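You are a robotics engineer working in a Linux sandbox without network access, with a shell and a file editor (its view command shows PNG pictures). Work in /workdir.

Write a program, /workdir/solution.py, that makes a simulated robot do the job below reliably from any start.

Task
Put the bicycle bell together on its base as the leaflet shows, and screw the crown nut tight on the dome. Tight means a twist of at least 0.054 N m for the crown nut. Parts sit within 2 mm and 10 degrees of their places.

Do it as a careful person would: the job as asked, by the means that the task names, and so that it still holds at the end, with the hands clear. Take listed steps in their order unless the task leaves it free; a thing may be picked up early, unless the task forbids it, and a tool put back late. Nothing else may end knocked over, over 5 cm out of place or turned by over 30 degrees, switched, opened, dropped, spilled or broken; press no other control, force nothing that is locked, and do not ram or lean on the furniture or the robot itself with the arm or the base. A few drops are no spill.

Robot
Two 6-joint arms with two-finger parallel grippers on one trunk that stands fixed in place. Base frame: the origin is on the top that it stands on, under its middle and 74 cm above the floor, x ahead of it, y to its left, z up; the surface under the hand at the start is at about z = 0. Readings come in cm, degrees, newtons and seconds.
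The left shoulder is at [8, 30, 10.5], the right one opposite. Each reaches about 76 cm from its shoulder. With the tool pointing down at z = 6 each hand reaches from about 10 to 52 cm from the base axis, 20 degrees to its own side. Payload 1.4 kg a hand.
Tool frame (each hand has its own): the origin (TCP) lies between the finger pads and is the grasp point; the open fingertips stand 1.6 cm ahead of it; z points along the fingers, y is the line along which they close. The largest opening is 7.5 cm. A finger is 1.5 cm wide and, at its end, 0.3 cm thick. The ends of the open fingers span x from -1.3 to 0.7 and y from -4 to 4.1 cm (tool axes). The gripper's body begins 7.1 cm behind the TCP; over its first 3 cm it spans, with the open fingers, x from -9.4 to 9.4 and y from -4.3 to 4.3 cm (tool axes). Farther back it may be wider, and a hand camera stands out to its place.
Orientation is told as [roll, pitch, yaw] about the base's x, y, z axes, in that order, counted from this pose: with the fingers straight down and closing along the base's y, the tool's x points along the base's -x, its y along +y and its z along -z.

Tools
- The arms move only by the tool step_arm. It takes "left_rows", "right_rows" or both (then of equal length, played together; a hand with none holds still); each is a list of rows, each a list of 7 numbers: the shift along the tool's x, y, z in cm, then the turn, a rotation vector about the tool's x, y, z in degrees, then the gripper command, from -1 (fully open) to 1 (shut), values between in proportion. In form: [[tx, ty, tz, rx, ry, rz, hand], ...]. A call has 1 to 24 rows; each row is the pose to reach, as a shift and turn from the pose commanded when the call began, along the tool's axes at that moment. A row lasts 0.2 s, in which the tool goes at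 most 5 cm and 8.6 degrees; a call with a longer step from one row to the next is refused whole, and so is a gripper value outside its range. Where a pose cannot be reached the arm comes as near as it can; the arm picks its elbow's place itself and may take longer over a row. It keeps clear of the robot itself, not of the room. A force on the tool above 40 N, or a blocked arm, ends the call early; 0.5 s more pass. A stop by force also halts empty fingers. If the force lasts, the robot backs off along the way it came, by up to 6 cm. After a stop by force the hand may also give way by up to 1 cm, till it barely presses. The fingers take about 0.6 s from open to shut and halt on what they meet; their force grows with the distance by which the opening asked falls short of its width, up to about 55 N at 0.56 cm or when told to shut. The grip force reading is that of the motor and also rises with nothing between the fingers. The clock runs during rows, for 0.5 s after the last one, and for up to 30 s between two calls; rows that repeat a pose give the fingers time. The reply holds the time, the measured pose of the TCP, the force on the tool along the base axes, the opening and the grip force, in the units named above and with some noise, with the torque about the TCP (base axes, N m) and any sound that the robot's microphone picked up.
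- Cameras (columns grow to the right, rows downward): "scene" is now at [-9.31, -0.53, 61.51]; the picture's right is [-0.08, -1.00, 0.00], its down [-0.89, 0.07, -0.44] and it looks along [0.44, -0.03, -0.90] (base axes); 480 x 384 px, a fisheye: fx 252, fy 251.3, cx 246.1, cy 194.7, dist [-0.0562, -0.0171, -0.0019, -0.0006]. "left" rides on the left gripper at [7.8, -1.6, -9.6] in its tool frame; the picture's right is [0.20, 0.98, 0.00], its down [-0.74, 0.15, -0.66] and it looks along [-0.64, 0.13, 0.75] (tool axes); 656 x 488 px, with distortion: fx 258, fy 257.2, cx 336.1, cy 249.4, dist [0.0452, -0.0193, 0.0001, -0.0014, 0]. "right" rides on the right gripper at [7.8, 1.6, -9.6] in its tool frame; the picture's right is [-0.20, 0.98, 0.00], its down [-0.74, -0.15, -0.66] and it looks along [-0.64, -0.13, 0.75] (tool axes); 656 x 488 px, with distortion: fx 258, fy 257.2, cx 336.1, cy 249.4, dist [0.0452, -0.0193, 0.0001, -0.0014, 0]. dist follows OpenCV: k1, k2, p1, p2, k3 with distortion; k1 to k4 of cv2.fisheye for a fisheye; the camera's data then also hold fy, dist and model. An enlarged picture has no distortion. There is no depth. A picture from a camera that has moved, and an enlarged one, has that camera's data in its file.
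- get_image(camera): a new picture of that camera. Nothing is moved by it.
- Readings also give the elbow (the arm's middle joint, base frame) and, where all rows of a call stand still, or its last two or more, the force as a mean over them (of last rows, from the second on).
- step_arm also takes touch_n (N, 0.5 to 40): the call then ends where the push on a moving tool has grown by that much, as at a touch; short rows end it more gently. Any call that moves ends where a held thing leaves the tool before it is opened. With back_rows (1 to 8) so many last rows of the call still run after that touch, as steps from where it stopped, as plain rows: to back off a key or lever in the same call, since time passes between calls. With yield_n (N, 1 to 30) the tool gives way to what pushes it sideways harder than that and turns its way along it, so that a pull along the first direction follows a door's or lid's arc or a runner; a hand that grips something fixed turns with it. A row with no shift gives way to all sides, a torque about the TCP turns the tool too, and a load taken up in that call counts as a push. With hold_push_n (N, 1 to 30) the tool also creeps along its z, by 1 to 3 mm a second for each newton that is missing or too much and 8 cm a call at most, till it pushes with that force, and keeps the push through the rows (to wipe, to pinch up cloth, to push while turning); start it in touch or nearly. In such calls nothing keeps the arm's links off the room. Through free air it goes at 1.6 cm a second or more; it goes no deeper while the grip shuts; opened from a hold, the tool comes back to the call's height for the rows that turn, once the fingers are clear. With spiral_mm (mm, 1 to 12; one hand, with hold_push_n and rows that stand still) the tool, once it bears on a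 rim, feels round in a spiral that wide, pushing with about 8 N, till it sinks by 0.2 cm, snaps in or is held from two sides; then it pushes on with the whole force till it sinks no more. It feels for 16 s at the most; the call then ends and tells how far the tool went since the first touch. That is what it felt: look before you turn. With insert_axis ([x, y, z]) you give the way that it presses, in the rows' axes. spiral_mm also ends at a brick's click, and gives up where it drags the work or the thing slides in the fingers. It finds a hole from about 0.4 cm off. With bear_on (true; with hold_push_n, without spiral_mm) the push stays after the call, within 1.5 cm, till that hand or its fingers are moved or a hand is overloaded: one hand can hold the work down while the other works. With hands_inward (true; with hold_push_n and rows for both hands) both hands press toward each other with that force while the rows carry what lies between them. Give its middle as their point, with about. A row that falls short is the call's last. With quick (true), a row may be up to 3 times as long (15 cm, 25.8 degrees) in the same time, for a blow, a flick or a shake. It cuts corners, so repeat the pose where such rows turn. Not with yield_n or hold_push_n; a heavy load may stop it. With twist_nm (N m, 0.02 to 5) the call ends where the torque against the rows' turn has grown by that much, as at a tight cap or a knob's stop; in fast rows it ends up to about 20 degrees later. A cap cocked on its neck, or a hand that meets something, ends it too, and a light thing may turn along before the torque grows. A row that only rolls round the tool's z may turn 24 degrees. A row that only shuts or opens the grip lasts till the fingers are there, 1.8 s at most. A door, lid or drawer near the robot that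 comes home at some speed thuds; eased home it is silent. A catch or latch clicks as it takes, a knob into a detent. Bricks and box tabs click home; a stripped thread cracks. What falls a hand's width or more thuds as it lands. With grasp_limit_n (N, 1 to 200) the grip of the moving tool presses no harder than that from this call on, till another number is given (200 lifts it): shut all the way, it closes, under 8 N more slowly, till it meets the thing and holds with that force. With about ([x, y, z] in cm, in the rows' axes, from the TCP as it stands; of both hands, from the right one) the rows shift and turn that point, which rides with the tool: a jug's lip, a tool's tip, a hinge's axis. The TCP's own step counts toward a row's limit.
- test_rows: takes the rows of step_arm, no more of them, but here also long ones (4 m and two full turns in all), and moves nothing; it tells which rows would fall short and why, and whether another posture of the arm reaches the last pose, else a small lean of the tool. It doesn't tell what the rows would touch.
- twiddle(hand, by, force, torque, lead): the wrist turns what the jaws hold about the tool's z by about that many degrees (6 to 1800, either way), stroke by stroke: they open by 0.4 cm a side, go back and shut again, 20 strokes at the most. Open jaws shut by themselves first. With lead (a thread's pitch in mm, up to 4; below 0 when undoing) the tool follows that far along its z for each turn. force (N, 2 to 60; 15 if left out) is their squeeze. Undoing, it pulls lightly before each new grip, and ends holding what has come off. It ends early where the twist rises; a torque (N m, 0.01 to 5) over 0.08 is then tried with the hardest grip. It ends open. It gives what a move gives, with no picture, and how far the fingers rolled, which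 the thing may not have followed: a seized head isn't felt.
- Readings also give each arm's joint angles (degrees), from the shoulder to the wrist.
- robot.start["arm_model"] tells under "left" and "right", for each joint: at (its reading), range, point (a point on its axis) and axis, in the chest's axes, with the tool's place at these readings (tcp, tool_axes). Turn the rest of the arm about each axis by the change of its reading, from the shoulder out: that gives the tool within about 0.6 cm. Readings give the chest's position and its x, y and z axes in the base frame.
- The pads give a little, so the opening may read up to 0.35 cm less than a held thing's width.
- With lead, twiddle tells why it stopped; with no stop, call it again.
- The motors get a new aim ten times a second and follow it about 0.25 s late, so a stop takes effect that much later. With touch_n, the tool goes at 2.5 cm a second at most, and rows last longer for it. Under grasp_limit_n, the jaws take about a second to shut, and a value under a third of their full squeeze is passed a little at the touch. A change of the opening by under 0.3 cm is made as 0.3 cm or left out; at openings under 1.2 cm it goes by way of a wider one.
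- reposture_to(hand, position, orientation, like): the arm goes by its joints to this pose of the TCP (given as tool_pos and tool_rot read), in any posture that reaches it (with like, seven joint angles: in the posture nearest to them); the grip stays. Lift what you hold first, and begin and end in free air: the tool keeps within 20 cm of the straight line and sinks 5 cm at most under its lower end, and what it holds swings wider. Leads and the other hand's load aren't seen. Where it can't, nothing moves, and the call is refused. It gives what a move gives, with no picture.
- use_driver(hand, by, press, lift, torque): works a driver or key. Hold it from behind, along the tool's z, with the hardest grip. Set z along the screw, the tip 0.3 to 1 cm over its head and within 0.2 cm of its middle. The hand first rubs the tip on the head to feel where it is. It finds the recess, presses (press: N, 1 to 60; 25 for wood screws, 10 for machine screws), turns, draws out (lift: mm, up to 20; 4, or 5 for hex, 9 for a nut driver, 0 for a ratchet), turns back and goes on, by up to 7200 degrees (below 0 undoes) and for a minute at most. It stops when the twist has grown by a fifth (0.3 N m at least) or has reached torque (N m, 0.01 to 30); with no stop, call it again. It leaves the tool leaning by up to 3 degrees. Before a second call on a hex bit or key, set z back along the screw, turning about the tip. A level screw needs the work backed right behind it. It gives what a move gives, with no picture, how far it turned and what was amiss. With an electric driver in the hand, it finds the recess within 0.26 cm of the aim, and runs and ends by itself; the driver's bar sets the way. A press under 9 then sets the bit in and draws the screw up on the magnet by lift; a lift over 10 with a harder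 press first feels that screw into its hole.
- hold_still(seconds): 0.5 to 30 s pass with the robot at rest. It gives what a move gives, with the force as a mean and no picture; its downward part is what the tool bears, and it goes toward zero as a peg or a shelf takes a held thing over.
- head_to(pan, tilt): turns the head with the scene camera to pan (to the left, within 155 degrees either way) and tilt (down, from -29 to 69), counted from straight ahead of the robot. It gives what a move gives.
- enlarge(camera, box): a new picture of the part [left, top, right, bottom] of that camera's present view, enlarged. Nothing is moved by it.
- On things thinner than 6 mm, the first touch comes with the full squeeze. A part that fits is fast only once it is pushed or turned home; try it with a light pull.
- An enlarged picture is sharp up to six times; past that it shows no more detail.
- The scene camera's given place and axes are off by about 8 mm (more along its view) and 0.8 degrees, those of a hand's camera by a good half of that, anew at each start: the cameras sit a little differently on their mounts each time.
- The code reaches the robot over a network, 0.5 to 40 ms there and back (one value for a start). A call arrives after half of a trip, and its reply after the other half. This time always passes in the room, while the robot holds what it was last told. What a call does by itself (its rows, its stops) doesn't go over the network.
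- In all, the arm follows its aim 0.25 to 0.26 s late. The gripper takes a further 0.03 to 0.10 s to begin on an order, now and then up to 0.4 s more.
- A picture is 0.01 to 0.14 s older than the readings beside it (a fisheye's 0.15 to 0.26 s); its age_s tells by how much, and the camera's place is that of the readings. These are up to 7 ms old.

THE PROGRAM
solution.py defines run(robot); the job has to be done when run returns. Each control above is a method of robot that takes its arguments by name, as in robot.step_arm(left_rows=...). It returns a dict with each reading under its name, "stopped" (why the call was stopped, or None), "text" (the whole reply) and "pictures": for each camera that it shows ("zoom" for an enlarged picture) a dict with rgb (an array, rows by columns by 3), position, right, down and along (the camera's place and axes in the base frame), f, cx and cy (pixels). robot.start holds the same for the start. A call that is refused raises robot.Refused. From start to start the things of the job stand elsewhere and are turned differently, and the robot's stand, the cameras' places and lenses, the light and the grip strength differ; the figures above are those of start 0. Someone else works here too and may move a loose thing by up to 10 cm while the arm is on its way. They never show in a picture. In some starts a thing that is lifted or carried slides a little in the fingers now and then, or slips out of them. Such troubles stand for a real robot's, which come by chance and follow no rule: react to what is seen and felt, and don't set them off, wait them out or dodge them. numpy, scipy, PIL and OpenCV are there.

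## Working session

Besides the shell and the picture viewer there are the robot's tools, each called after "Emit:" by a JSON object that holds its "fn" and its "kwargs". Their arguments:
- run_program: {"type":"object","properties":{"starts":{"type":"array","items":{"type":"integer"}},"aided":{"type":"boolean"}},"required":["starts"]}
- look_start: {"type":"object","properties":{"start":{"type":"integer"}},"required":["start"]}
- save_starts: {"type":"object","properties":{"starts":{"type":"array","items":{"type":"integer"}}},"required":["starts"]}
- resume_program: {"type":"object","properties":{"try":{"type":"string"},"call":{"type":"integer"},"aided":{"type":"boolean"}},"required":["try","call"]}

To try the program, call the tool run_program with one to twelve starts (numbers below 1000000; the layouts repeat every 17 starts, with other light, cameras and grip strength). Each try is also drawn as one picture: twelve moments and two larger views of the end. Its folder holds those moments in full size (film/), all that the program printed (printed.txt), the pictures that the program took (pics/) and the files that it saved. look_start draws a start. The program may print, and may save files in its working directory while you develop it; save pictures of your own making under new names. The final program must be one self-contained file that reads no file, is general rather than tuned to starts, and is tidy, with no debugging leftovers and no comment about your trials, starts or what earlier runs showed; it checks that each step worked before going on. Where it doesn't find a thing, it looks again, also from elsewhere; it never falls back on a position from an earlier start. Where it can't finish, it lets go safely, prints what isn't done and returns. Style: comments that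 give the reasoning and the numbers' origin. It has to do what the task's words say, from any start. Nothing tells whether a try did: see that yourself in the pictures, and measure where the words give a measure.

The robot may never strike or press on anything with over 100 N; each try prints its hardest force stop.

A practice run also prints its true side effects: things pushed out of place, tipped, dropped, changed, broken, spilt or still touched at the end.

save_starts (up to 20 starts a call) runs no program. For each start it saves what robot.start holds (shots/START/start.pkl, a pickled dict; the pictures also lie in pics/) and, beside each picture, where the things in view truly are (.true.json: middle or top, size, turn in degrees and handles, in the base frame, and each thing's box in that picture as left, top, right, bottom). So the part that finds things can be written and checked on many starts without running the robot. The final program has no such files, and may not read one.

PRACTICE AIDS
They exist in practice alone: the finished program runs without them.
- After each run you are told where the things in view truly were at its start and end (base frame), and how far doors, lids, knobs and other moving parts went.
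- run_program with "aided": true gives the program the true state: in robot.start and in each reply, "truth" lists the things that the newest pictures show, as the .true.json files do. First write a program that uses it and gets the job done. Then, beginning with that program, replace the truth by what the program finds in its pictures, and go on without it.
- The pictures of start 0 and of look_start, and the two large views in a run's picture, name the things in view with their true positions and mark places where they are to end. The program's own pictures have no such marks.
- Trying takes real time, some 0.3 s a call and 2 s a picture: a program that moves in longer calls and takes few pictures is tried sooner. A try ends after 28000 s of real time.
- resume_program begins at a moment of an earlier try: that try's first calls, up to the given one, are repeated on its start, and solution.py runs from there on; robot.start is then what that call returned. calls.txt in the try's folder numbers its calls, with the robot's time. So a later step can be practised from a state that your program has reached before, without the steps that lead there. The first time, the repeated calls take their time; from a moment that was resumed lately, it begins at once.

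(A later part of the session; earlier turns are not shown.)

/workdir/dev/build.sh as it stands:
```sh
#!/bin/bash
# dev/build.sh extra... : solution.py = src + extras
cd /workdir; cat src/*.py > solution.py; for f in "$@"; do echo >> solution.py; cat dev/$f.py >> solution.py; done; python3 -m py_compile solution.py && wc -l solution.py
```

```bash
cd /workdir && cat src/58_place.py
```

```text
# ----------------------------------------------------------------------------------------------
# Keeping track of where things are.
# ----------------------------------------------------------------------------------------------

def note(*words): pass


class Head:
    """The scene camera; `camera` is the best guess of its pose."""

    def __init__(self, robot):
        self.robot, self.lens, self.camera, self.cast = robot, None, None, np.zeros(2)

    def turn(self, pan, tilt):
        self.robot.head_to(pan=pan, tilt=tilt)
        self.lens = self.robot.get_image(camera="scene")["pictures"]["scene"]
        self.camera = camera_pose(self.lens)

    def look(self, point, span):
        return enlarged(self.robot, "scene", self.lens, self.camera, self.cast, point, span)

    def overview(self):
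        place, along = self.camera[:3, 3], self.camera[:3, 2]
        return self.look(place - along * place[2] / along[2], 32)


class Workplace:
    """The table as the cameras show it, and the hands' ways over it. All poses count from the base as first seen."""

    def __init__(self, robot):
        self.robot, self.room, self.parts, self.head = robot, Room(), kit(), Head(robot)
        self.arms = [Arm(robot, side) for side in ("left", "right")]
        self.bell, self.leaflet = None, None
        self.places, self.fitted = {}, []  # each part's last known pose; the parts that are in
        self.looks = {part: [] for part in self.parts}  # the directions from which each part has been inspected

    def other(self, arm):
        return self.arms[1 - self.arms.index(arm)]

    def set_bell(self, T):
        for part in self.fitted:
            self.set_place(part, T @ inv(self.bell) @ self.places[part])
        self.bell = self.room.bell = T
        dots = BASE.dots(0.12)
        self.room.clouds["base"] = apply(T, np.r_[dots[dots[:, 2] > -0.3], thinned(dots, 0.4)])

    def set_place(self, part, T):
        self.places[part] = T
        self.room.clouds[part.name] = apply(T, part.dots)

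    def forget(self, part):
        self.places.pop(part, None)
        self.room.clouds.pop(part.name, None)

    def in_cup(self, point):
        x, y, z = apply(inv(self.bell), point)
        return np.hypot(x, y) < 4.5 and z > -1.0

    def screens(self, near, without=None, reach=8.0):
        """What may hide a thing from a hand's camera, apart from the base: the fingers, and the parts near it."""
        solid = fingers(self.arms[0].width).at(self.arms[0].tool) + fingers(self.arms[1].width).at(self.arms[1].tool)
        for part, T in self.places.items():
            if part is not without and norm(T[:3, 3] - near) < reach:
                solid += part.solid.at(T)
        return solid

    def all_screens(self, without):
        solid = self.screens(self.bell[:3, 3], without, np.inf) + BASE.at(self.bell)
        return solid if self.leaflet is None else solid + LEAFLET.at(self.leaflet)

    def arm_screens(self):
        return self.arms[0].solid() + self.arms[1].solid()

    # ---- moving about

    def travel(self, arm, goal, load=None):
        self.room.clouds["other arm"] = self.other(arm).solid().dots(1.5)
        try:
            way = find_way(self.room, arm, goal, load)
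        finally:
            del self.room.clouds["other arm"]
        # Friction leaves a hand within about 1 cm of its aim; more means that it has met something.
        if not arm.follow(way) or norm(arm.aim[:3, 3] - arm.reading[:3, 3]) > 2.0:
            raise Trouble(f"the {arm.side} hand was stopped on its way")

    def park(self, arm):
        """Draws the hand back to beside its shoulder, where it hides nothing from the head."""
        home = arm.chain.inverse(hand_pose((24, 40 * arm.outward, 14)))[0]
        if np.abs(arm.angles - home).max() > 3:
            self.travel(arm, home)

    def viewpoints(self, arm, targets, offsets, screens, shunned, keep_off=None):
        """Postures from which the hand's camera sees the targets, as (merit, joint angles, direction of view).

        The targets' middle is at one of the offsets in the tool's axes; the shunned directions count less.
        """
        point = targets.mean(0)
        tools = np.array([hand_pose(point, yaw, pitch) @ pose(np.negative(spot))
                          for spot, pitch, yaw in product(offsets, (-8, -22), range(-180, 180, 15))])
        angles = arm.angles_for(tools)
        tools, angles = (values[arm.chain.leeway(angles) > 3] for values in (tools, angles))
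        if not len(tools):
            return []
        gaps = self.room.clearance(arm, angles)
        if keep_off is not None:
            gaps = np.minimum(gaps, [hand_gap(apply(inv(tool), keep_off), 0.0, 7.5).min() for tool in tools])
        found = []
        for camera, posture, gap in zip((tools @ arm.mount)[gaps > 1.5], angles[gaps > 1.5], gaps[gaps > 1.5]):
            ray = point - camera[:3, 3]
            novelty = min([60.0] + [angle_between(ray, other) for other in shunned])
            merit = 3 * in_sight(camera, targets, screens).mean() + 0.1 * min(gap, 4) + 0.015 * novelty - 0.04 * norm(ray)
            # Steep views show most; the hand should look in from its own side, and not move further than it must.
            merit += -0.01 * angle_between(ray, -UP) - 0.3 * arm.outward * unit(ray)[1] - 0.002 * norm(posture - arm.angles)
            found.append((merit, posture, ray))
        return found

    def go_and_look(self, options):
        """Takes up the best of the viewpoints, given as (merit, joint angles, direction, arm), that has a free way."""
        for _, posture, ray, arm in sorted(options, key=lambda option: -option[0])[:6]:
            try:
                arm.opening = 7.5
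                self.travel(arm, posture)
                return arm, ray
            except NoWay:
                continue
        raise NoWay("no hand finds a place to look from")

    # ---- the base, and what the arms learn from it

    def find_base(self):
        """The base's pose as the head sees it, and the picture; its blue plinth is about 8 cm across."""
        wide, screens, best = self.head.overview(), self.arm_screens(), Fit(None)
        for _, pixel in patches(wide, BLUE, 8.0, screens)[:8]:
            x, y, _ = wide.ground(pixel, 3.0)
            # The base bears out some 3/4 of its edges; the leaflet's drawings of it, up to 1/2.
            picture = self.head.look((x, y, 3.0), 14) if best.support < 0.68 else None
            if picture is not None:
                guesses = [level(x, y, -TABLE_TOP, yaw) for yaw in range(-90, 91, 10)]
                fit = search([picture], BASE, guesses, flat(5), (2, 2, 1, 0.8, 0.8, 5), screens, rough=True)[0]
                note("find base", "", fit, guesses[9], [picture], BASE, screens)
                fit.pictures, best = [picture], max(best, fit, key=lambda fit: fit.support)
        if best.support < 0.58:
            raise Trouble("the bell's base isn't to be seen")
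        return best.T, best.pictures[0]

    def find_kit(self):
        """Finds base, board and leaflet. Base and board stand level on the table, which corrects the camera's pose."""
        base, close = self.find_base()
        wide, screens = self.head.overview(), self.arm_screens() + BASE.at(base)
        guesses = [base @ level(0, 0, 0, yaw) for yaw in range(-30, 31, 5)]
        board = search([wide], BOARD, guesses, flat(8), (2, 2, 0.3, 0.3, 0.3, 3), screens)[0]
        if board.support < 0.55:
            raise Trouble("the board isn't to be seen")
        both = refine([close, wide], BASE + BOARD.at(inv(base) @ board.T), base, (2, 2, 1, 0.8, 0.8, 1))
        note("board", board.support, both, base, [wide], BOARD, screens)
        self.set_bell(level(*both.T[:2, 3], -TABLE_TOP, yaw_of(both.T)))
        wide.camera = close.camera = self.head.camera = self.bell @ inv(both.T) @ self.head.camera
        board = refine([close, wide], BOARD, self.bell @ inv(base) @ board.T, (1, 1, 1, 1, 1, 2), screens).T
        self.room.board = level(*board[:2, 3], -TABLE_TOP, yaw_of(board))
        pegs = BOARD.dots(0.25)
        self.room.clouds["pegs"] = apply(self.room.board, pegs[pegs[:, 2] > BOARD_TOP + 0.1])
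        self.head.cast = colour_cast(close, self.room.board)

        # The leaflet stands somewhere behind the board and about faces the robot.
        guesses = [level(self.bell[0, 3] + 20, self.bell[1, 3], 0, yaw) for yaw in range(-30, 31, 4)]
        guesses = [shifted(T, (dx, dy, 0)) for T in guesses for dx in (-6, 6) for dy in (-10, 10)]
        fit = search([wide], LEAFLET, guesses, np.diag((6, 10, 0))[:2], (3, 3, 0.2, 0.3, 1, 3), screens, tries=6)[0]
        note("leaflet", "", fit, guesses[0], [wide], LEAFLET, screens)
        if fit.support < 0.65:
            raise Trouble("the leaflet, which the hands must keep clear of, isn't to be seen")
        self.leaflet = fit.T
        self.room.clouds["leaflet"] = apply(fit.T, LEAFLET.dots(1.0))

    def find_fingers(self, arm):
        """Learns where the camera sits on the hand, from the fingers in its picture."""
        arm.open_to(4.9)
        tool = arm.tool
        picture = arm.look(apply(tool, 0.6 * UP), 3.6)
        axes = picture.camera[:3, :3].T
        guesses = [shifted(tool, axes[2] * depth) for depth in (0, -0.6, 0.6, -1.2, 1.2)]
        fit = search([picture], fingers(arm.width), guesses, 1.5 * axes[:2], (0.5, 0.5, 0.5, 0.4, 0.15, 0.4))[0]
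        note("fingers", arm.side, fit, tool, [picture], fingers(arm.width), None)
        if fit.support > 0.55:
            arm.mount = inv(fit.T) @ picture.camera
        return fit.support > 0.55

    def sight(self, arm, height=0.5, span=3.6, unsure=False):
        """A picture of the base whose camera is placed by the base in it; the arm learns from it."""
        picture = arm.look(apply(self.bell, height * UP), span)
        if picture is None:
            raise Trouble(f"the base is out of the {arm.side} camera's view")
        screens, fit = self.screens(self.bell[:3, 3]), Fit(self.bell)
        if not unsure:
            fit = search([picture], BASE, [self.bell], flat(0.5), (0.3, 0.3, 0.3, 0.5, 0.5, 0.5), screens, tries=1)[0]
        if fit.support < 0.6:
            # Readings may be 6 degrees off at first, which makes 4 cm; once learnt, the joints' play leaves 1.5 cm.
            guesses = [self.bell @ level(0, 0, z, yaw) for yaw in ((0, -5, 5) if unsure else (0,)) for z in (0, -1, 1)]
            wider = search([picture], BASE, guesses, flat(4.0 if unsure else 1.5), (2, 2, 2, 6, 6, 6), screens)[0]
            wider = refine([picture], BASE, wider.T, (2, 2, 2, 6, 6, 6), screens, reaches=(5, 3))
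            fit = wider if wider.support > fit.support + 0.05 else fit
        note("base", arm.side, fit, self.bell, [picture], BASE, screens, arm)
        if fit.support < 0.5:
            raise Trouble(f"the {arm.side} camera doesn't find the base where it was")
        arm.learn(self.bell, fit)
        picture.camera = self.bell @ inv(fit.T) @ picture.camera
        return picture

    def calibrate(self, arm):
        """Looks at the base from several sides, which shows what the arm's readings get wrong."""
        sights = 0
        for x, y, z, yaw, pitch in ((-4, 12, 17, -45, -20), (-9, 4, 16, 0, -15), (0, 10, 16, -90, -15), (-4, 5, 14, -30, -5),
                                    (-6, 8, 17, -20, -20), (-2, 14, 15, -70, -15)):
            T = hand_pose(self.bell[:3, 3] * (1, 1, 0) + (x, arm.outward * y, z), arm.outward * yaw, pitch)
            try:
                self.travel(arm, within_reach(arm, T))
                arm.cast = colour_cast(self.sight(arm, -1.0, 7.0, unsure=True), self.room.board)
                sights += 1
            except Trouble as trouble:
                note("calibrate", trouble)
            if sights == 4:
                break
        if sights < 2:
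            raise Trouble(f"the {arm.side} camera doesn't find the base")
        self.park(arm)

    def survey(self):
        for pan, tilt in ((0, 55), (20, 50), (-20, 50), (0, 45)):
            try:
                self.head.turn(pan, tilt)
                self.find_kit()
                break
            except Trouble as trouble:
                print(f"With the head at {pan}, {tilt}: {trouble}.")
        else:
            raise Trouble("the kit isn't to be seen")
        for arm in self.arms:
            self.park(arm)
        self.review()
        for arm in self.arms:
            # Dark fingers show badly against a shadow, but well against the board.
            for T in (None, hand_pose(self.bell[:3, 3] * (1, 1, 0) + (-6, arm.outward * 12, 17))):
                if T is not None:
                    self.travel(arm, within_reach(arm, T))
                if self.find_fingers(arm):
                    break
            else:
                raise Trouble(f"the {arm.side} camera doesn't find its fingers")
            arm.opening = 7.5
            self.calibrate(arm)

    def check_base(self):
        """Follows the base if it has been moved."""
        picture, screens = self.head.look(self.bell[:3, 3] - 3 * UP, 10), self.screens(self.bell[:3, 3])
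        fit = search([picture], BASE, [self.bell], flat(1.0), (1, 1, 0.01, 0.01, 0.01, 3), screens, tries=1)[0]
        note("check base", "", fit, self.bell)
        T = fit.T if fit.support > 0.55 else self.find_base()[0]
        if norm(T[:2, 3] - self.bell[:2, 3]) > 0.5 or abs(yaw_of(T) - yaw_of(self.bell)) > 2.5:
            self.set_bell(level(*T[:2, 3], -TABLE_TOP, yaw_of(T)))
            for arm in self.arms:
                arm.doubt(0.5, 1.5)
                self.calibrate(arm)

    # ---- the parts

    def tiles(self, columns):
        """Pictures from the head, each of some 20 cm of the table within the hands' reach."""
        pictures = (self.head.look((x, self.bell[1, 3] + y, 0), 10) for x in (10, 26, 44) for y in columns)
        return [picture for picture in pictures if picture is not None]

    def candidates(self, part, pictures, screens, most=6):
        """Grounded fits of the part at the clearest patches of its colour; the likeliest comes first."""
        spots = [(clearness, picture, pixel) for picture in pictures
                 for clearness, pixel in patches(picture, part.colour, part.girth, screens) if picture.inside(pixel, 12)]
        points, fits = [], []
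        for _, picture, pixel in sorted(spots, key=lambda spot: -spot[0]):
            point = picture.ground(pixel, self.room.floor(picture.ground(pixel, 0.5)) + 0.5) - 0.5 * UP
            # The robot's own feet are no parts, and nothing can be taken from behind the leaflet.
            taken = min(norm(point[:2]) - 6.5, *(norm((point - arm.chain.points[0])[:2]) - 12 for arm in self.arms))
            if taken < 0 or apply(inv(self.leaflet), point)[0] > 2 or any(norm(point - other) < 1 for other in points):
                continue
            points.append(point)
            fit, eye = identify(picture, part, point, 0.3 * part.size + 0.3, screens)[0], picture.camera[:3, 3]
            # From 1 cm nearer, so that a part on a peg isn't taken to lie behind the peg.
            fit.T = self.room.grounded(part, shifted(fit.T, unit(eye - point)), eye)
            fit.pictures = [picture]
            fits.append(fit)
            if len(fits) == most:
                break
        return sorted(fits, key=lambda fit: -fit.score)

    def review(self):
        """With both hands drawn back, checks that things are where they were, and looks for those that aren't."""
        for arm in self.arms:
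            self.park(arm)
        self.check_base()
        tiles, arms = self.tiles((-21, 0, 21)), self.arm_screens()
        # The spring is the least plain, so it comes last, when the others are known.
        for part in sorted(self.parts, key=lambda part: part.colour is BLACK):
            if part in self.fitted:
                continue
            screens, least = self.all_screens(part) + arms, 0.3
            if part in self.places:
                T = self.places[part]
                if self.in_cup(T[:3, 3]) or in_sight(self.head.camera, apply(T, part.dots[::9]), screens).mean() < 0.6:
                    continue
                tile = min(tiles, key=lambda tile: norm(tile.pixels(T[:3, 3]) - (tile.width / 2, tile.height / 2)))
                fit = search([tile], part.solid, [T], flat(1.0), (0.6, 0.6, 0.3, 2, 2, 3), screens, tries=2)[0]
                least = max(least, judge([tile], part, fit, screens).score + 0.1)
                note("still", part.name, round(fit.score, 2))
                if fit.score > 0.45:
                    continue
            for fit in self.candidates(part, tiles, screens)[:1]:
                note("scan", f"{part.name} {fit.score:.2f}", fit, self.bell, fit.pictures, part.solid, screens)
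                if fit.score > least:
                    self.set_place(part, fit.T)

    def look_at(self, part, point, radius):
        """Brings the hand that sees the place best to look at it; gives that hand."""
        targets = point + at_height(np.r_[circle(radius, n=10), circle(radius / 2, n=6)], 0.3)
        screens, shunned = self.all_screens(part), self.looks[part][-4:]
        offsets = [(1.5, 0, depth) for depth in (7, 11, 15) if depth > 1.5 * radius]
        options = [(*option, arm) for arm in self.arms for option in self.viewpoints(arm, targets, offsets, screens, shunned)]
        if options:
            self.park(self.other(max(options, key=lambda option: option[0])[3]))
        arm, ray = self.go_and_look(options)
        self.looks[part].append(ray)
        try:
            self.sight(arm, -1.0, 7.0)
        except Trouble:
            pass  # It isn't always in view; the arm's pose is then known a little less well.
        return arm

    def inspect(self, part, point, radius):
        """A close look for the part within `radius` of a point on the floor. Gives its pose, or None."""
        try:
            arm = self.look_at(part, point, part.size / 2 + radius / 3)
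        except NoWay:
            return None
        picture = arm.look(point + 0.5 * UP, 0.6 * part.size + radius)
        screens = self.screens(point, part) + BASE.at(self.bell)
        fits = identify(picture, part, point, radius, screens)
        fits = [polish(picture, part, fit, screens, self.room) for fit in fits[:3] if fit.score > 0.5 * fits[0].score]
        fit = max(fits, key=lambda fit: fit.score, default=Fit(self.bell))
        note("inspect", f"{part.name} {fit.score:.2f} t{tilt_of(fit.T):.0f}", fit, level(*point), [picture], part.solid, screens)
        if fit.score < 0.45:
            return None
        if not self.in_cup(point):
            return self.room.grounded(part, fit.T, picture.camera[:3, 3])
        # In the cup it may lie on anything, so the other hand's camera has to tell its height.
        self.stand_by(self.other(arm), apply(fit.T, part.dots[::9]), arm.tool, part)
        fit = self.watch(arm, part, fit.T, 1.0, 8.0)
        return fit.T if fit.support > 0.5 else None

    def leads(self, part):
        """Places where the part may be, with their radius: the likeliest first, then further and further afield."""
        def under(T):
            middle = apply(T, part.middle)
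            return np.r_[middle[:2], apply(T, part.dots)[:, 2].min()], 1.5

        if part in self.places:
            T = self.places[part]
            yield under(T)
            self.forget(part)
        for arm in self.arms:
            self.park(arm)
        screens = self.all_screens(part) + self.arm_screens()
        fits = self.candidates(part, self.tiles((-42, -21, 0, 21, 42)), screens, 10)
        yield from (under(fit.T) for fit in fits[:2] if fit.score > 0.3)
        # The head doesn't see well into the cup, nor behind the base.
        yield from [(apply(self.bell, 0.5 * UP), 2.8)] * 2
        yield from ((apply(self.bell, (7, y, BOARD_TOP)), 4.0) for y in (3, -3))
        yield from (under(fit.T) for fit in fits[:5] if 0.1 < fit.score <= 0.3)
        yield from ((apply(self.bell, (x, 0, PLINTH[2])), 4.0) for x in (-2.5, 2.5))
        for x, y in product((4, -10, -22), (12, -12, 28, -28)):
            point = self.bell[:3, 3] * (1, 1, 0) + (x, y, 0)
            try:
                arm = self.look_at(part, point, 8.0)
            except NoWay:
                continue
            fits = self.candidates(part, [arm.look(point, 11)], self.all_screens(part))
            yield from (under(fit.T) for fit in fits[:2] if fit.score > 0.3)

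    def locate(self, part):
        for point, radius in self.leads(part):
            T = self.inspect(part, point, radius)
            if T is not None and radius > 2 and not self.in_cup(point):
                T = self.inspect(part, np.r_[apply(T, part.middle)[:2], point[2]], 1.5)
            if T is not None:
                self.set_place(part, T)
                return T
        raise Lost(f"the {part.name} isn't to be found")

    # ---- seeing a part at the base with both hands' cameras

    def stand_by(self, arm, targets, tool, part):
        """Brings a hand to where its camera sees the targets from the side, while the other hand has that pose."""
        worker = self.other(arm)
        screens = self.screens(self.bell[:3, 3], part) + BASE.at(self.bell) + fingers(worker.width).at(tool)
        # The working hand may roll, so all that its body can sweep is kept clear.
        sweep_radius = norm(BODY_HIGH[:2])
        body = apply(tool, lathe([(sweep_radius, BODY_LOW[2]), (sweep_radius, BODY_HIGH[2])]).dots(2.0))
        keep_off = np.r_[body, body + 4 * UP, worker.solid().dots(2.0)]
        shunned = [targets.mean(0) - (tool @ worker.mount)[:3, 3]]
        options = self.viewpoints(arm, targets, [(-19, 0, 13), (-23, 0, 15)], screens, shunned, keep_off)
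        self.go_and_look([(*option, arm) for option in options])

    def both_sights(self, arm, part, T):
        height = np.clip(apply(inv(self.bell) @ T, part.middle)[2], 0.5, 2.2)
        # With the dome on, only the plinth and the bar show where the base is.
        span = 3.6 if self.parts.index(part) < 7 else 5.1
        return [self.sight(hand, height, span) for hand in (arm, self.other(arm))]

    def watch(self, arm, part, T, radius, lean=0.0, pictures=None):
        """Fits a part at the base that lies within `radius` and about `lean` degrees of pose T."""
        self.set_place(part, T)
        pictures = pictures or self.both_sights(arm, part, T)
        screens = self.screens(T[:3, 3], part) + BASE.at(self.bell)
        turns = [np.zeros(3)] + [axis * angle for axis in np.r_[np.eye(3), -np.eye(3)]
                                 for angle in np.arange(lean, 0, -7.0)]
        guesses = [swung(T, apply(T, part.middle), turn @ arm.tool[:3, :3].T) for turn in turns]
        fit = search(pictures, part.solid, guesses, np.eye(3) * radius, (0.2, 0.2, 0.2, 2, 2, 2), screens,
                     tries=min(len(turns) + 2, 8))[0]
        fit.T, fit.pictures = part.like(fit.T, T), pictures
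        note("watch", part.name, fit, T, pictures, part.solid, screens)
        return fit
```

```bash
cd /workdir && cat src/60_job.py dev/x3.py
```

```text
# ----------------------------------------------------------------------------------------------
# The job.
# ----------------------------------------------------------------------------------------------

class Job(Workplace):
    def __init__(self, robot):
        super().__init__(robot)
        self.hold = None  # the part that is in a hand

    def seat_of(self, part):
        """Where the part belongs, given how those before it lie."""
        lever, spring, gear, link, rotor, ring, other_ring, dome, nut = self.parts
        if part is spring:
            hook = apply(inv(self.bell) @ self.places[lever], np.r_[LEVER_HOOK, 0])[:2]
            return self.bell @ level(*(hook + SPRING_PIN) / 2, 0.255, bearing(SPRING_PIN - hook))
        if part in (ring, other_ring):
            yaw = 90 + wrap(yaw_of(inv(self.bell) @ self.places[rotor]) - 90, 180)
            return self.bell @ level(0, 0, ROTOR_DECK, yaw) @ level(RING_PIN if part is ring else -RING_PIN, 0, 0)
        return self.bell @ {lever: level(*LEVER_PIN, 0), gear: level(*GEAR_PIN, 0),
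                            link: level(*(LEVER_PIN + GEAR_PIN) / 2, 0.6, bearing(GEAR_PIN - LEVER_PIN)),
                            rotor: level(0, 0, 0, 90), dome: level(0, 0, DOME_SEAT), nut: level(0, 0, NUT_SEAT)}[part]

    def misses(self, part, T):
        """From each of the part's holes to where it belongs."""
        return apply(part.like(self.seat_of(part), T), part.holes) - apply(T, part.holes)

    def seated(self, part, T):
        """The task allows 2 mm and 10 degrees; a little is kept in hand for the errors of measuring."""
        seat = part.like(self.seat_of(part), T)
        return norm(apply(T, part.dots) - apply(seat, part.dots), axis=1).max() < 0.17 and norm(offset(seat, T)[3:]) < 7

    def engaged(self, part, T):
        """Whether the pins are in the part's holes."""
        miss = self.misses(part, T)
        return norm(miss[:, :2], axis=1).max() < 0.15 and -miss[:, 2].min() < part.rise - 0.07 and tilt_of(T) < 12

    # ---- taking and leaving

    def examine(self, arm, part, T, radius, height):
        """The part's pose, within `radius` of T, in the picture of the hand that is about to take it; or None."""
        middle = apply(T, part.middle)
        if self.in_cup(middle):
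            fit = self.watch(arm, part, T, min(radius, 0.3))
            return fit.T if fit.support > 0.45 else None
        picture = arm.look(middle, 0.6 * part.size + radius)
        screens = self.screens(middle, part) + BASE.at(self.bell)
        give = 0.1 if norm(lean_of(part, T)) < 3 else 2.0
        guesses = [swung(T, middle, UP * yaw) for yaw in ((0, -4, 4) if radius > 1 else (0,))]
        fit = search([picture], part.solid, guesses, flat(radius), (radius, radius, 0.15, give, give, 3), screens)[0]
        note("part", part.name, fit, T, [picture], part.solid, screens)
        # Its size in the picture and the height at which it lies tell its distance about equally well.
        middle = apply(fit.T, part.middle)
        ray = middle - picture.camera[:3, 3]
        return part.like(shifted(fit.T, 0.5 * ray * (height - middle[2]) / ray[2]), T) if fit.support > 0.45 else None

    def reach_for(self, hold, T, height):
        """Brings the open fingers around the part, from that height, looking after each step. Gives the part's pose."""
        arm, part, level_seen = hold.arm, hold.part, apply(T, hold.part.middle)[2]
        for step in range(9):
            tool = shifted(T @ inv(hold.held), height * UP)
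            arm.move(tool, opening=min(7.5, hold.width + TAKE_PLAY + min(height, 1.0)))
            arm.settle(tool, TIP * UP, 0.04 + 0.1 * height)
            seen = self.examine(arm, part, T, 0.6, level_seen)
            if seen is None:
                raise Trouble(f"the {part.name} isn't where it was seen")
            T = seen
            self.set_place(part, T)
            miss = apply(T, part.middle) - apply(arm.tool @ hold.held, part.middle)
            if height == 0 and norm(miss) < 0.09 + 0.02 * step:
                return T
            if norm(miss[:2]) < 0.2:
                height = 0.0
        raise Trouble(f"the fingers don't get around the {part.name}")

    def take(self, hold):
        arm, part, T = hold.arm, hold.part, hold.start
        self.park(self.other(arm))
        arm.opening = min(7.5, hold.width + 2.5)
        self.travel(arm, within_reach(arm, shifted(T @ inv(hold.held), 3 * UP)))
        if self.in_cup(T[:3, 3]):
            self.stand_by(self.other(arm), apply(T, part.dots[::9]), T @ inv(hold.held), part)
        T = self.examine(arm, part, T, 1.5, apply(T, part.middle)[2])
        if T is None:
            raise Trouble(f"the {part.name} isn't where it was seen")
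        T = self.reach_for(hold, T, 1.0)
        planned, hold.held = hold.held, inv(arm.tool) @ T
        # The fingers bring the part to their middle as they shut.
        hold.held[1, 3] += (apply(planned, part.middle) - apply(hold.held, part.middle))[1]
        arm.grasp(20)
        note("grasped", arm.width, hold.width, offset(planned, inv(arm.tool) @ T))
        if not hold.firm:
            raise Trouble(f"the fingers missed the {part.name}")
        self.hold = hold

    def withdraw(self, arm):
        """Lifts the hand straight up: by 1.5 cm, and near the base until what it holds is above the post."""
        low = apply(arm.tool, TIP * UP)
        if self.hold and self.hold.arm is arm:
            low[2] = min(low[2], apply(self.hold.place, self.hold.part.dots)[:, 2].min())
        rise = max(1.5, self.bell[2, 3] + POST_TOP + 0.6 - low[2] if self.in_cup(low) else 0.0)
        if not arm.follow([within_reach(arm, shifted(arm.tool, h * UP)) for h in np.linspace(0, rise, 4)[1:]], pace=0.8):
            raise Trouble(f"the {arm.side} hand was stopped as it rose")

    def let_go(self):
        hold, self.hold = self.hold, None
        self.set_place(hold.part, hold.place)
        hold.arm.open_to(hold.width + RELEASE_PLAY)
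        self.withdraw(hold.arm)

    def picks(self, part, T):
        return Picks(self.room, self.arms, part, T)

    def way_in(self, picks):
        """The best hold with which the part goes straight from where it lies to its seat, or None."""
        part = picks.part
        # The nut has to be held along its axis, to be turned by the wrist.
        usable = part.grips[:, 2, 2] < -0.999 if part is self.parts[-1] else True
        return picks.for_goal(shifted(self.seat_of(part), part.drop * UP), part.rise - part.drop + 0.3, usable)

    def lay_down(self):
        """Lays the held part on a free spot, if possible so that it can go in from there."""
        hold = self.hold
        arm, part = hold.arm, hold.part
        self.park(self.other(arm))
        tools = put_downs(self.room, hold)
        if not tools:
            raise Trouble(f"there is no place to lay the {part.name} down")
        handy = (tool for tool in tools[:12] if tilt_of(tool @ hold.held) < 26
                 and self.way_in(self.picks(part, swung(tool @ hold.held, tool[:3, 3], lean_of(part, tool @ hold.held)))))
        tool = next(handy, tools[0])
        note("lay down", part.name, tool[:3, 3], tilt_of(tool @ hold.held))
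        self.travel(arm, within_reach(arm, shifted(tool, 1.5 * UP)), hold)
        arm.move(tool, pace=0.5)
        self.let_go()

    # ---- putting a part in

    def check_hold(self, radius=0.2, lean=0.0):
        """Measures anew how the part sits in the fingers; tells how far its holes are from where they belong."""
        hold = self.hold
        arm, part = hold.arm, hold.part
        if not hold.firm:
            raise Trouble(f"the {part.name} has slipped out")
        fit = self.watch(arm, part, hold.place, radius, lean)
        if fit.support < 0.62:
            # It may have slid in the fingers.
            wider = self.watch(arm, part, hold.place, 1.0, 28.0, fit.pictures)
            fit = wider if wider.support > fit.support + 0.05 else fit
        if fit.support < 0.42:
            raise Trouble(f"the {part.name} isn't in the fingers as it was")
        note("   at", self.misses(part, fit.T).mean(0), tilt_of(fit.T), "in hand", offset(hold.place, fit.T), "lag", arm.reading[:3, 3] - arm.aim[:3, 3], arm.force, arm.width)
        hold.held = inv(arm.tool) @ fit.T
        return self.misses(part, fit.T)

    def best_seat(self):
        """Of the seat's like poses the one that suits the part as it is now held, and how near to it the hand gets."""
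        hold = self.hold
        arm, part = hold.arm, hold.part
        seats = part.like(self.seat_of(part), hold.place) @ part.spins
        turns = np.array([norm(offset(hold.place, seat)[3:]) for seat in seats])
        # Let go with the pins 0.2 cm into its holes, it still slides home.
        for slack, drop in product((0.03, 0.15), np.arange(part.drop, max(part.rise - 0.2, part.drop + 0.01), 0.12)):
            merits = rate_tools(self.room, arm, part, shifted(seats, drop * UP) @ inv(hold.held), np.full(len(seats), hold.width),
                                RELEASE_PLAY, part.rise - drop + 0.3, MOST_LEAN + 10, slack) - 0.05 * turns
            if merits.max() > -np.inf:
                note("best seat", slack, drop, turns[merits.argmax()])
                return seats[merits.argmax()], drop
        raise Trouble(f"the {part.name} can't go in as it is held")

    def line_up(self, seat, miss):
        """Brings the part's holes to just above the pins; it comes down only while it is on course."""
        hold = self.hold
        arm, part = hold.arm, hold.part
        ready = part.rise + 0.12
        for step in range(10):
            height, aside = -miss[:, 2].mean(), norm(miss[:, :2], axis=1).max()
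            if height < ready + 0.2 and aside < 0.04 + 0.006 * step and tilt_of(hold.place) < 2.0:
                break
            height = max(ready, height - (1.8 if aside < 0.3 else 0.0))
            tool = shifted(seat, height * UP) @ inv(hold.held)
            if norm(offset(arm.tool, tool) / (1, 1, 1, 8, 8, 8)) > 0.6:
                arm.move(shifted(tool, 0.1 * UP))
            arm.settle(tool, apply(hold.held, part.holes.mean(0)), 0.025 + 0.1 * (height - ready))
            miss = self.check_hold()
        return miss

    def lower(self, seat, miss, height):
        """Lowers the part to that height above its seat, rubbing it round if it sticks. Tells how far off it ends."""
        hold = self.hold
        for radius in (0, 0, 0.1, 0.17):
            turn = rotvec(hold.part.like(seat, hold.place) @ inv(hold.place))
            hold.arm.nudge(miss.mean(0) + height * UP, turn * (norm(turn) > 1.2), apply(hold.place, hold.part.holes.mean(0)), pace=0.3)
            if radius:
                aim = hold.arm.aim
                hold.arm.play([shifted(aim, np.r_[step, 0]) for step in circle(radius, n=9, span=(0, 360))] + [aim] * 2)
            miss = self.check_hold()
            if -miss[:, 2].min() < height + 0.1:
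                break
        return miss

    def insert(self):
        hold = self.hold
        arm, part = hold.arm, hold.part
        if not self.engaged(part, hold.place):
            self.withdraw(arm)
            over = shifted(hold.goal, (self.bell[2, 3] + POST_TOP + 0.6 - hold.goal[2, 3]) * UP)
            self.travel(arm, within_reach(arm, over @ inv(hold.held)), hold)
            self.stand_by(self.other(arm), apply(shifted(hold.goal, part.rise * UP), part.dots[::9]), hold.goal @ inv(hold.held), part)
        miss = self.check_hold(0.4, 3.0)
        for _ in range(4):
            if self.engaged(part, hold.place):
                break
            seat, drop = self.best_seat()
            miss = self.lower(seat, self.line_up(seat, miss), max(drop, part.rise - 0.3))
        if not self.engaged(part, hold.place) and not (part is self.parts[-1] and -miss[0, 2] < part.rise + 0.03):
            raise Trouble(f"the {part.name} doesn't go on")
        seat, drop = self.best_seat()
        while part is not self.parts[-1]:
            height = max(drop, -miss[:, 2].mean() - 0.6)
            miss = self.lower(seat, miss, min(height, -miss[:, 2].mean()))
            if height == drop or -miss[:, 2].min() > height + 0.1:
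                break

    def confirm(self, arm, part):
        """Checks that the part sits as it should, and that those before it still do."""
        seat = part.like(self.seat_of(part), self.places[part])
        fit = self.watch(arm, part, seat, 0.35, 4.0)
        if fit.support < 0.6:
            wider = self.watch(arm, part, seat, 1.0, 21.0, fit.pictures)
            fit = wider if wider.support > fit.support + 0.05 else fit
        self.set_place(part, fit.T)
        note("FINAL", part.name, offset(seat, fit.T), fit.support)
        if fit.support < 0.45 or not self.seated(part, fit.T):
            raise Trouble(f"the {part.name} doesn't sit in its place")
        self.fitted.append(part)
        if part in self.parts[-2:]:
            return  # The dome hides the others.
        for earlier in self.fitted[:-1]:
            T = self.places[earlier]
            check = self.watch(arm, earlier, T, 0.15, 5.0, fit.pictures)
            if check.support > 0.65 and check.count > 150:
                self.set_place(earlier, check.T)
                note("EARLIER", earlier.name, offset(earlier.like(self.seat_of(earlier), check.T), check.T), check.support)
                if not self.seated(earlier, check.T):
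                    self.fitted.remove(earlier)

    # ---- the nut

    def twist(self, arm):
        """The torque against a turn that tightens. Single readings scatter by 0.02 N m, hence the mean."""
        twists = []
        for _ in range(5):
            arm.read(self.robot.hold_still(seconds=0.5))
            twists.append(arm.twist)
        return np.mean(twists)

    def run_down(self, hold):
        """Spins the nut down its thread of 0.7 mm pitch, two turns at a time, until it bears on the dome."""
        arm, nut = hold.arm, hold.part
        T, idle = hold.place, 0
        self.hold = None  # From the first stroke on it sits on the post, and the fingers end open.
        while idle < 3:
            reply = self.robot.twiddle(hand=arm.side, by=720, force=25, torque=0.08, lead=0.7)
            arm.read(reply)
            arm.aim, arm.opening = arm.reading, arm.width
            before = -self.misses(nut, T)[0, 2]
            fit = self.watch(arm, nut, shifted(nut.like(self.seat_of(nut), T), max(before - 0.1, 0) * UP), 0.3, 4.0)
            T, height = fit.T, -self.misses(nut, fit.T)[0, 2]
            note("twiddled", reply["text"][reply["text"].find("fingers rolled"):].replace("\n", "; "), "height", height, arm.angles[5], arm.width)
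            if fit.support < 0.5 or not self.engaged(nut, T):
                raise Trouble("the nut doesn't take the thread")
            hold.held = pose((0.06, 0, TIP + 0.25), FINGERS_DOWN)
            T = self.reach_for(hold, nut.like(shifted(self.seat_of(nut), height * UP), arm.tool @ hold.held), 0.0)
            if height < 0.06 and reply["stopped"]:
                return T
            idle = idle + 1 if height > before - 0.03 else 0
        if height > 0.1:
            raise Trouble("the nut doesn't go further down")
        return T

    def tighten(self, hold, T):
        """Turns the nut by small steps until the wrist feels clearly more than the 0.054 N m that are asked for."""
        arm, nut, roll = hold.arm, hold.part, pose(turn=6 * UP)
        for force in (38, 38, 55, 55):
            # The wrist needs 70 degrees of room to roll on. Its own friction is felt with the fingers still open.
            back = max(6.0, arm.angles[5] + 75 - arm.chain.limits[5, 1])
            arm.glide(arm.aim @ pose(turn=-back * UP))
            T = self.reach_for(hold, nut.like(T, arm.tool @ hold.held), 0.0)
            arm.glide(arm.aim @ roll)
            friction = self.twist(arm)
            arm.grasp(force)
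            if not hold.firm:
                raise Trouble("the fingers missed the nut")
            for _ in range(10):
                arm.glide(arm.aim @ roll, pace=1.0)
                twist = self.twist(arm) - friction
                note("twist", force, twist, friction, arm.angles[5])
                if twist > 0.072:
                    break
            arm.open_to(hold.width + TAKE_PLAY)
            if twist > 0.072:
                return twist
        raise Trouble("the nut doesn't come tight")

    # ---- all of it

    def fit(self, part):
        """One attempt to bring the part to its seat, or at least to where it can go in from."""
        self.review()
        T = self.locate(part)
        if self.seated(part, T) and part is not self.parts[-1]:
            self.fitted.append(part)
            return
        picks = self.picks(part, T)
        hold = self.way_in(picks) or picks.for_turning()
        if hold is None:
            raise Trouble(f"no hand can take the {part.name} as it lies")
        note("PLAN", part.name, hold)
        self.take(hold)
        if hold.goal is None:
            self.withdraw(hold.arm)
            self.lay_down()
            return
        self.insert()
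        if part is self.parts[-1]:
            twist = self.tighten(hold, self.run_down(hold))
            print(f"The crown nut is tight: the wrist felt {twist:.2f} N m.")
            self.withdraw(hold.arm)
        else:
            self.let_go()
        self.confirm(hold.arm, part)

    def recover(self):
        """Frees the hands after a mishap: a part that is still held is laid down, and the hands rise."""
        hold = self.hold
        if hold and not hold.firm:
            self.hold = None
            self.forget(hold.part)
        elif hold and self.engaged(hold.part, hold.place):
            self.let_go()
        elif hold:
            self.withdraw(hold.arm)
            self.lay_down()
        for arm in self.arms:
            arm.aim = arm.reading
            if arm.tool[2, 3] < self.bell[2, 3] + POST_TOP + 2.5:
                arm.open_to(arm.width + RELEASE_PLAY if arm.opening == 0 else arm.opening)
                self.withdraw(arm)

    def assemble(self):
        attempts = dict.fromkeys(self.parts, 0)
        while len(self.fitted) < len(self.parts):
            part = next(part for part in self.parts if part not in self.fitted)
            attempts[part] += 1
            if attempts[part] > 9:
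                raise Trouble(f"the {part.name} can't be put in")
            try:
                self.fit(part)
            except Trouble as trouble:
                print(f"At the {part.name}: {trouble}.")
                note("TROUBLE", part.name, trouble)
                if isinstance(trouble, Lost):
                    attempts[part] += 4  # A search of the whole table is made twice at the most.
                for _ in range(3):
                    try:
                        self.recover()
                        break
                    except Trouble as further:
                        print(f"Then: {further}.")

    def finish(self):
        """Leaves the hands empty and clear of the bell, as far as they get."""
        for step in (self.recover, *(partial(self.park, arm) for arm in self.arms)):
            try:
                step()
            except Trouble as trouble:
                print(f"At the end: {trouble}.")


def run(robot):
    job = Job(robot)
    try:
        job.survey()
        job.assemble()
    except Trouble as trouble:
        missing = ", ".join(part.name for part in job.parts if part not in job.fitted)
        print(f"Not done, as {trouble}. Not in place: {missing}.")
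    else:
        print("The bell is put together.")
    if job.leaflet is not None:
        job.finish()
import pickle,time
np.set_printoptions(precision=2,suppress=True,linewidth=200)
LOGF=open('log.txt','w'); NN=[0]; SIGHTS=open('sights.pkl','wb'); TRAIL=[]
def log(*a): print(*a,file=LOGF,flush=True)
def bgr(pic,gamma=.7): return np.clip((pic.rgb/255)**gamma*255,0,255).astype(np.uint8)[:,:,::-1].copy()
def rpy_of(T): return Rotation.from_matrix(T[:3,:3]@FINGERS_DOWN).as_euler('xyz',degrees=True).round(0)
_read=Arm.read
def _read2(self,reply):
    _read(self,reply); TRAIL.append((self.side,self.angles.copy(),reply.get('time_s',0)))
    if 'sound' in reply['text']: log('SOUND',[l for l in reply['text'].split('\n') if 'sound' in l])
Arm.read=_read2
def note(*w):
    if len(w)>2 and isinstance(w[2],Fit):
        f=w[2]; NN[0]+=1; log(f'#{NN[0]} t{TRAIL[-1][2]:.0f} c{time.process_time():.0f}',w[0],w[1],f'sup {f.support:.2f} n {f.count}',offset(w[3],f.T))
        if len(w)>7:
            a=w[7]; pickle.dump((a.side,a.angles,a.tool,f.T,w[3],f.covariance,f.support,TRAIL[:]),SIGHTS); SIGHTS.flush(); del TRAIL[:-1]
        if len(w)>4 and (w[0]!='base' or f.support<.6) and not (w[0]=='watch' and f.support>.7 and NN[0]%4):
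            for k,pic in enumerate(w[4]):
                im=bgr(pic); P=visible_edges(pic,w[5],f.T,w[6],250)[2]
                for u in np.round(pic.pixels(apply(f.T,P))).astype(int): im[u[1],u[0]]=(0,255,0)
                cv2.imwrite(f'n{NN[0]:03d}_{k}.jpg',im,[1,90])
            pickle.dump(([(p.camera,p.f,p.centre,p.cast) for p in w[4]],w[1],f.T,w[3]),open(f'n{NN[0]:03d}.pkl','wb'))
    elif w[0]=='PLAN':
        h=w[2]; log('PLAN',w[1],h.arm.side,round(h.merit,2),h.start[:3,3],f't{tilt_of(h.start):.0f}',rpy_of(h.start@inv(h.held)),'TURN' if h.goal is None else rpy_of(h.goal@inv(h.held)),apply(inv(h.held),(0.06,0,TIP)))
    elif w[0]=='stopped': log('stopped',[l for l in w[1].split('\n') if not l.startswith(('left_','right_','chest','head'))])
    else: log(*w)
def truth(robot,name): return ([t for t in robot.start['truth'] if t['name']==name]+[None])[0]
```

```bash
cd /workdir && tail -n 8 fk_0.txt fk_13.txt fk_4.txt; ps aux --sort=-%mem | head -5; free -m; dev/build.sh x3
```

```text
==> fk_0.txt <==
At the lever spring: the right hand has no free way.
The crown nut is tight: the wrist felt 0.13 N m.
The bell is put together.
0 seated [0, 1, 2, 3, 4, 5, 6, 7, 8] calls 525 time 128 touch []

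==> fk_13.txt <==
At the first striker ring: the left hand has no free way.
SIM released second striker ring from 7.7 tilt 0 -> 0
At the first striker ring: the first striker ring doesn't sit in its place.
SIM released second striker ring from 7.8 tilt 0 -> 0
At the first striker ring: the first striker ring doesn't sit in its place.
At the first striker ring: the left hand has no free way.
Not done, as the first striker ring can't be put in. Not in place: first striker ring, second striker ring, bell dome, crown nut.
13 seated [0, 1, 2, 3, 4] calls 739 time 184 touch []

==> fk_4.txt <==
At the first striker ring: the first striker ring doesn't sit in its place.
At the first striker ring: the left hand has no free way.
SIM released second striker ring from 7.7 tilt 0 -> 0
At the first striker ring: the first striker ring doesn't sit in its place.
SIM released second striker ring from 7.8 tilt 0 -> 0
At the first striker ring: the first striker ring doesn't sit in its place.
Not done, as the first striker ring can't be put in. Not in place: first striker ring, second striker ring, bell dome, crown nut.
4 seated [0, 1, 2, 3, 4] calls 750 time 194 touch []
USER       PID %CPU %MEM    VSZ   RSS TTY      STAT START   TIME COMMAND
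root         1  0.2  0.3  66068 13640 ?        S<Ll 02:56   0:41 /process_api --firecracker-init --addr 0.0.0.0:2024 --max-ws-buffer-size 32768 --block-local-connections --log-vsock-port 5002 --control-vsock-port 5001 --listen-vsock-port 2024 --tcp-readiness-only --auth-required
agent      444  0.0  0.1   6312  5332 ?        Ss   02:56   0:00 bash /dev/fd/3
agent     5284  0.0  0.1   7112  4168 ?        R    07:28   0:00 ps aux --sort=-%mem
               total        used        free      shared  buff/cache   available
Mem:            3984         334        3463          13         412        3650
Swap:              0           0           0
2164 solution.py
```

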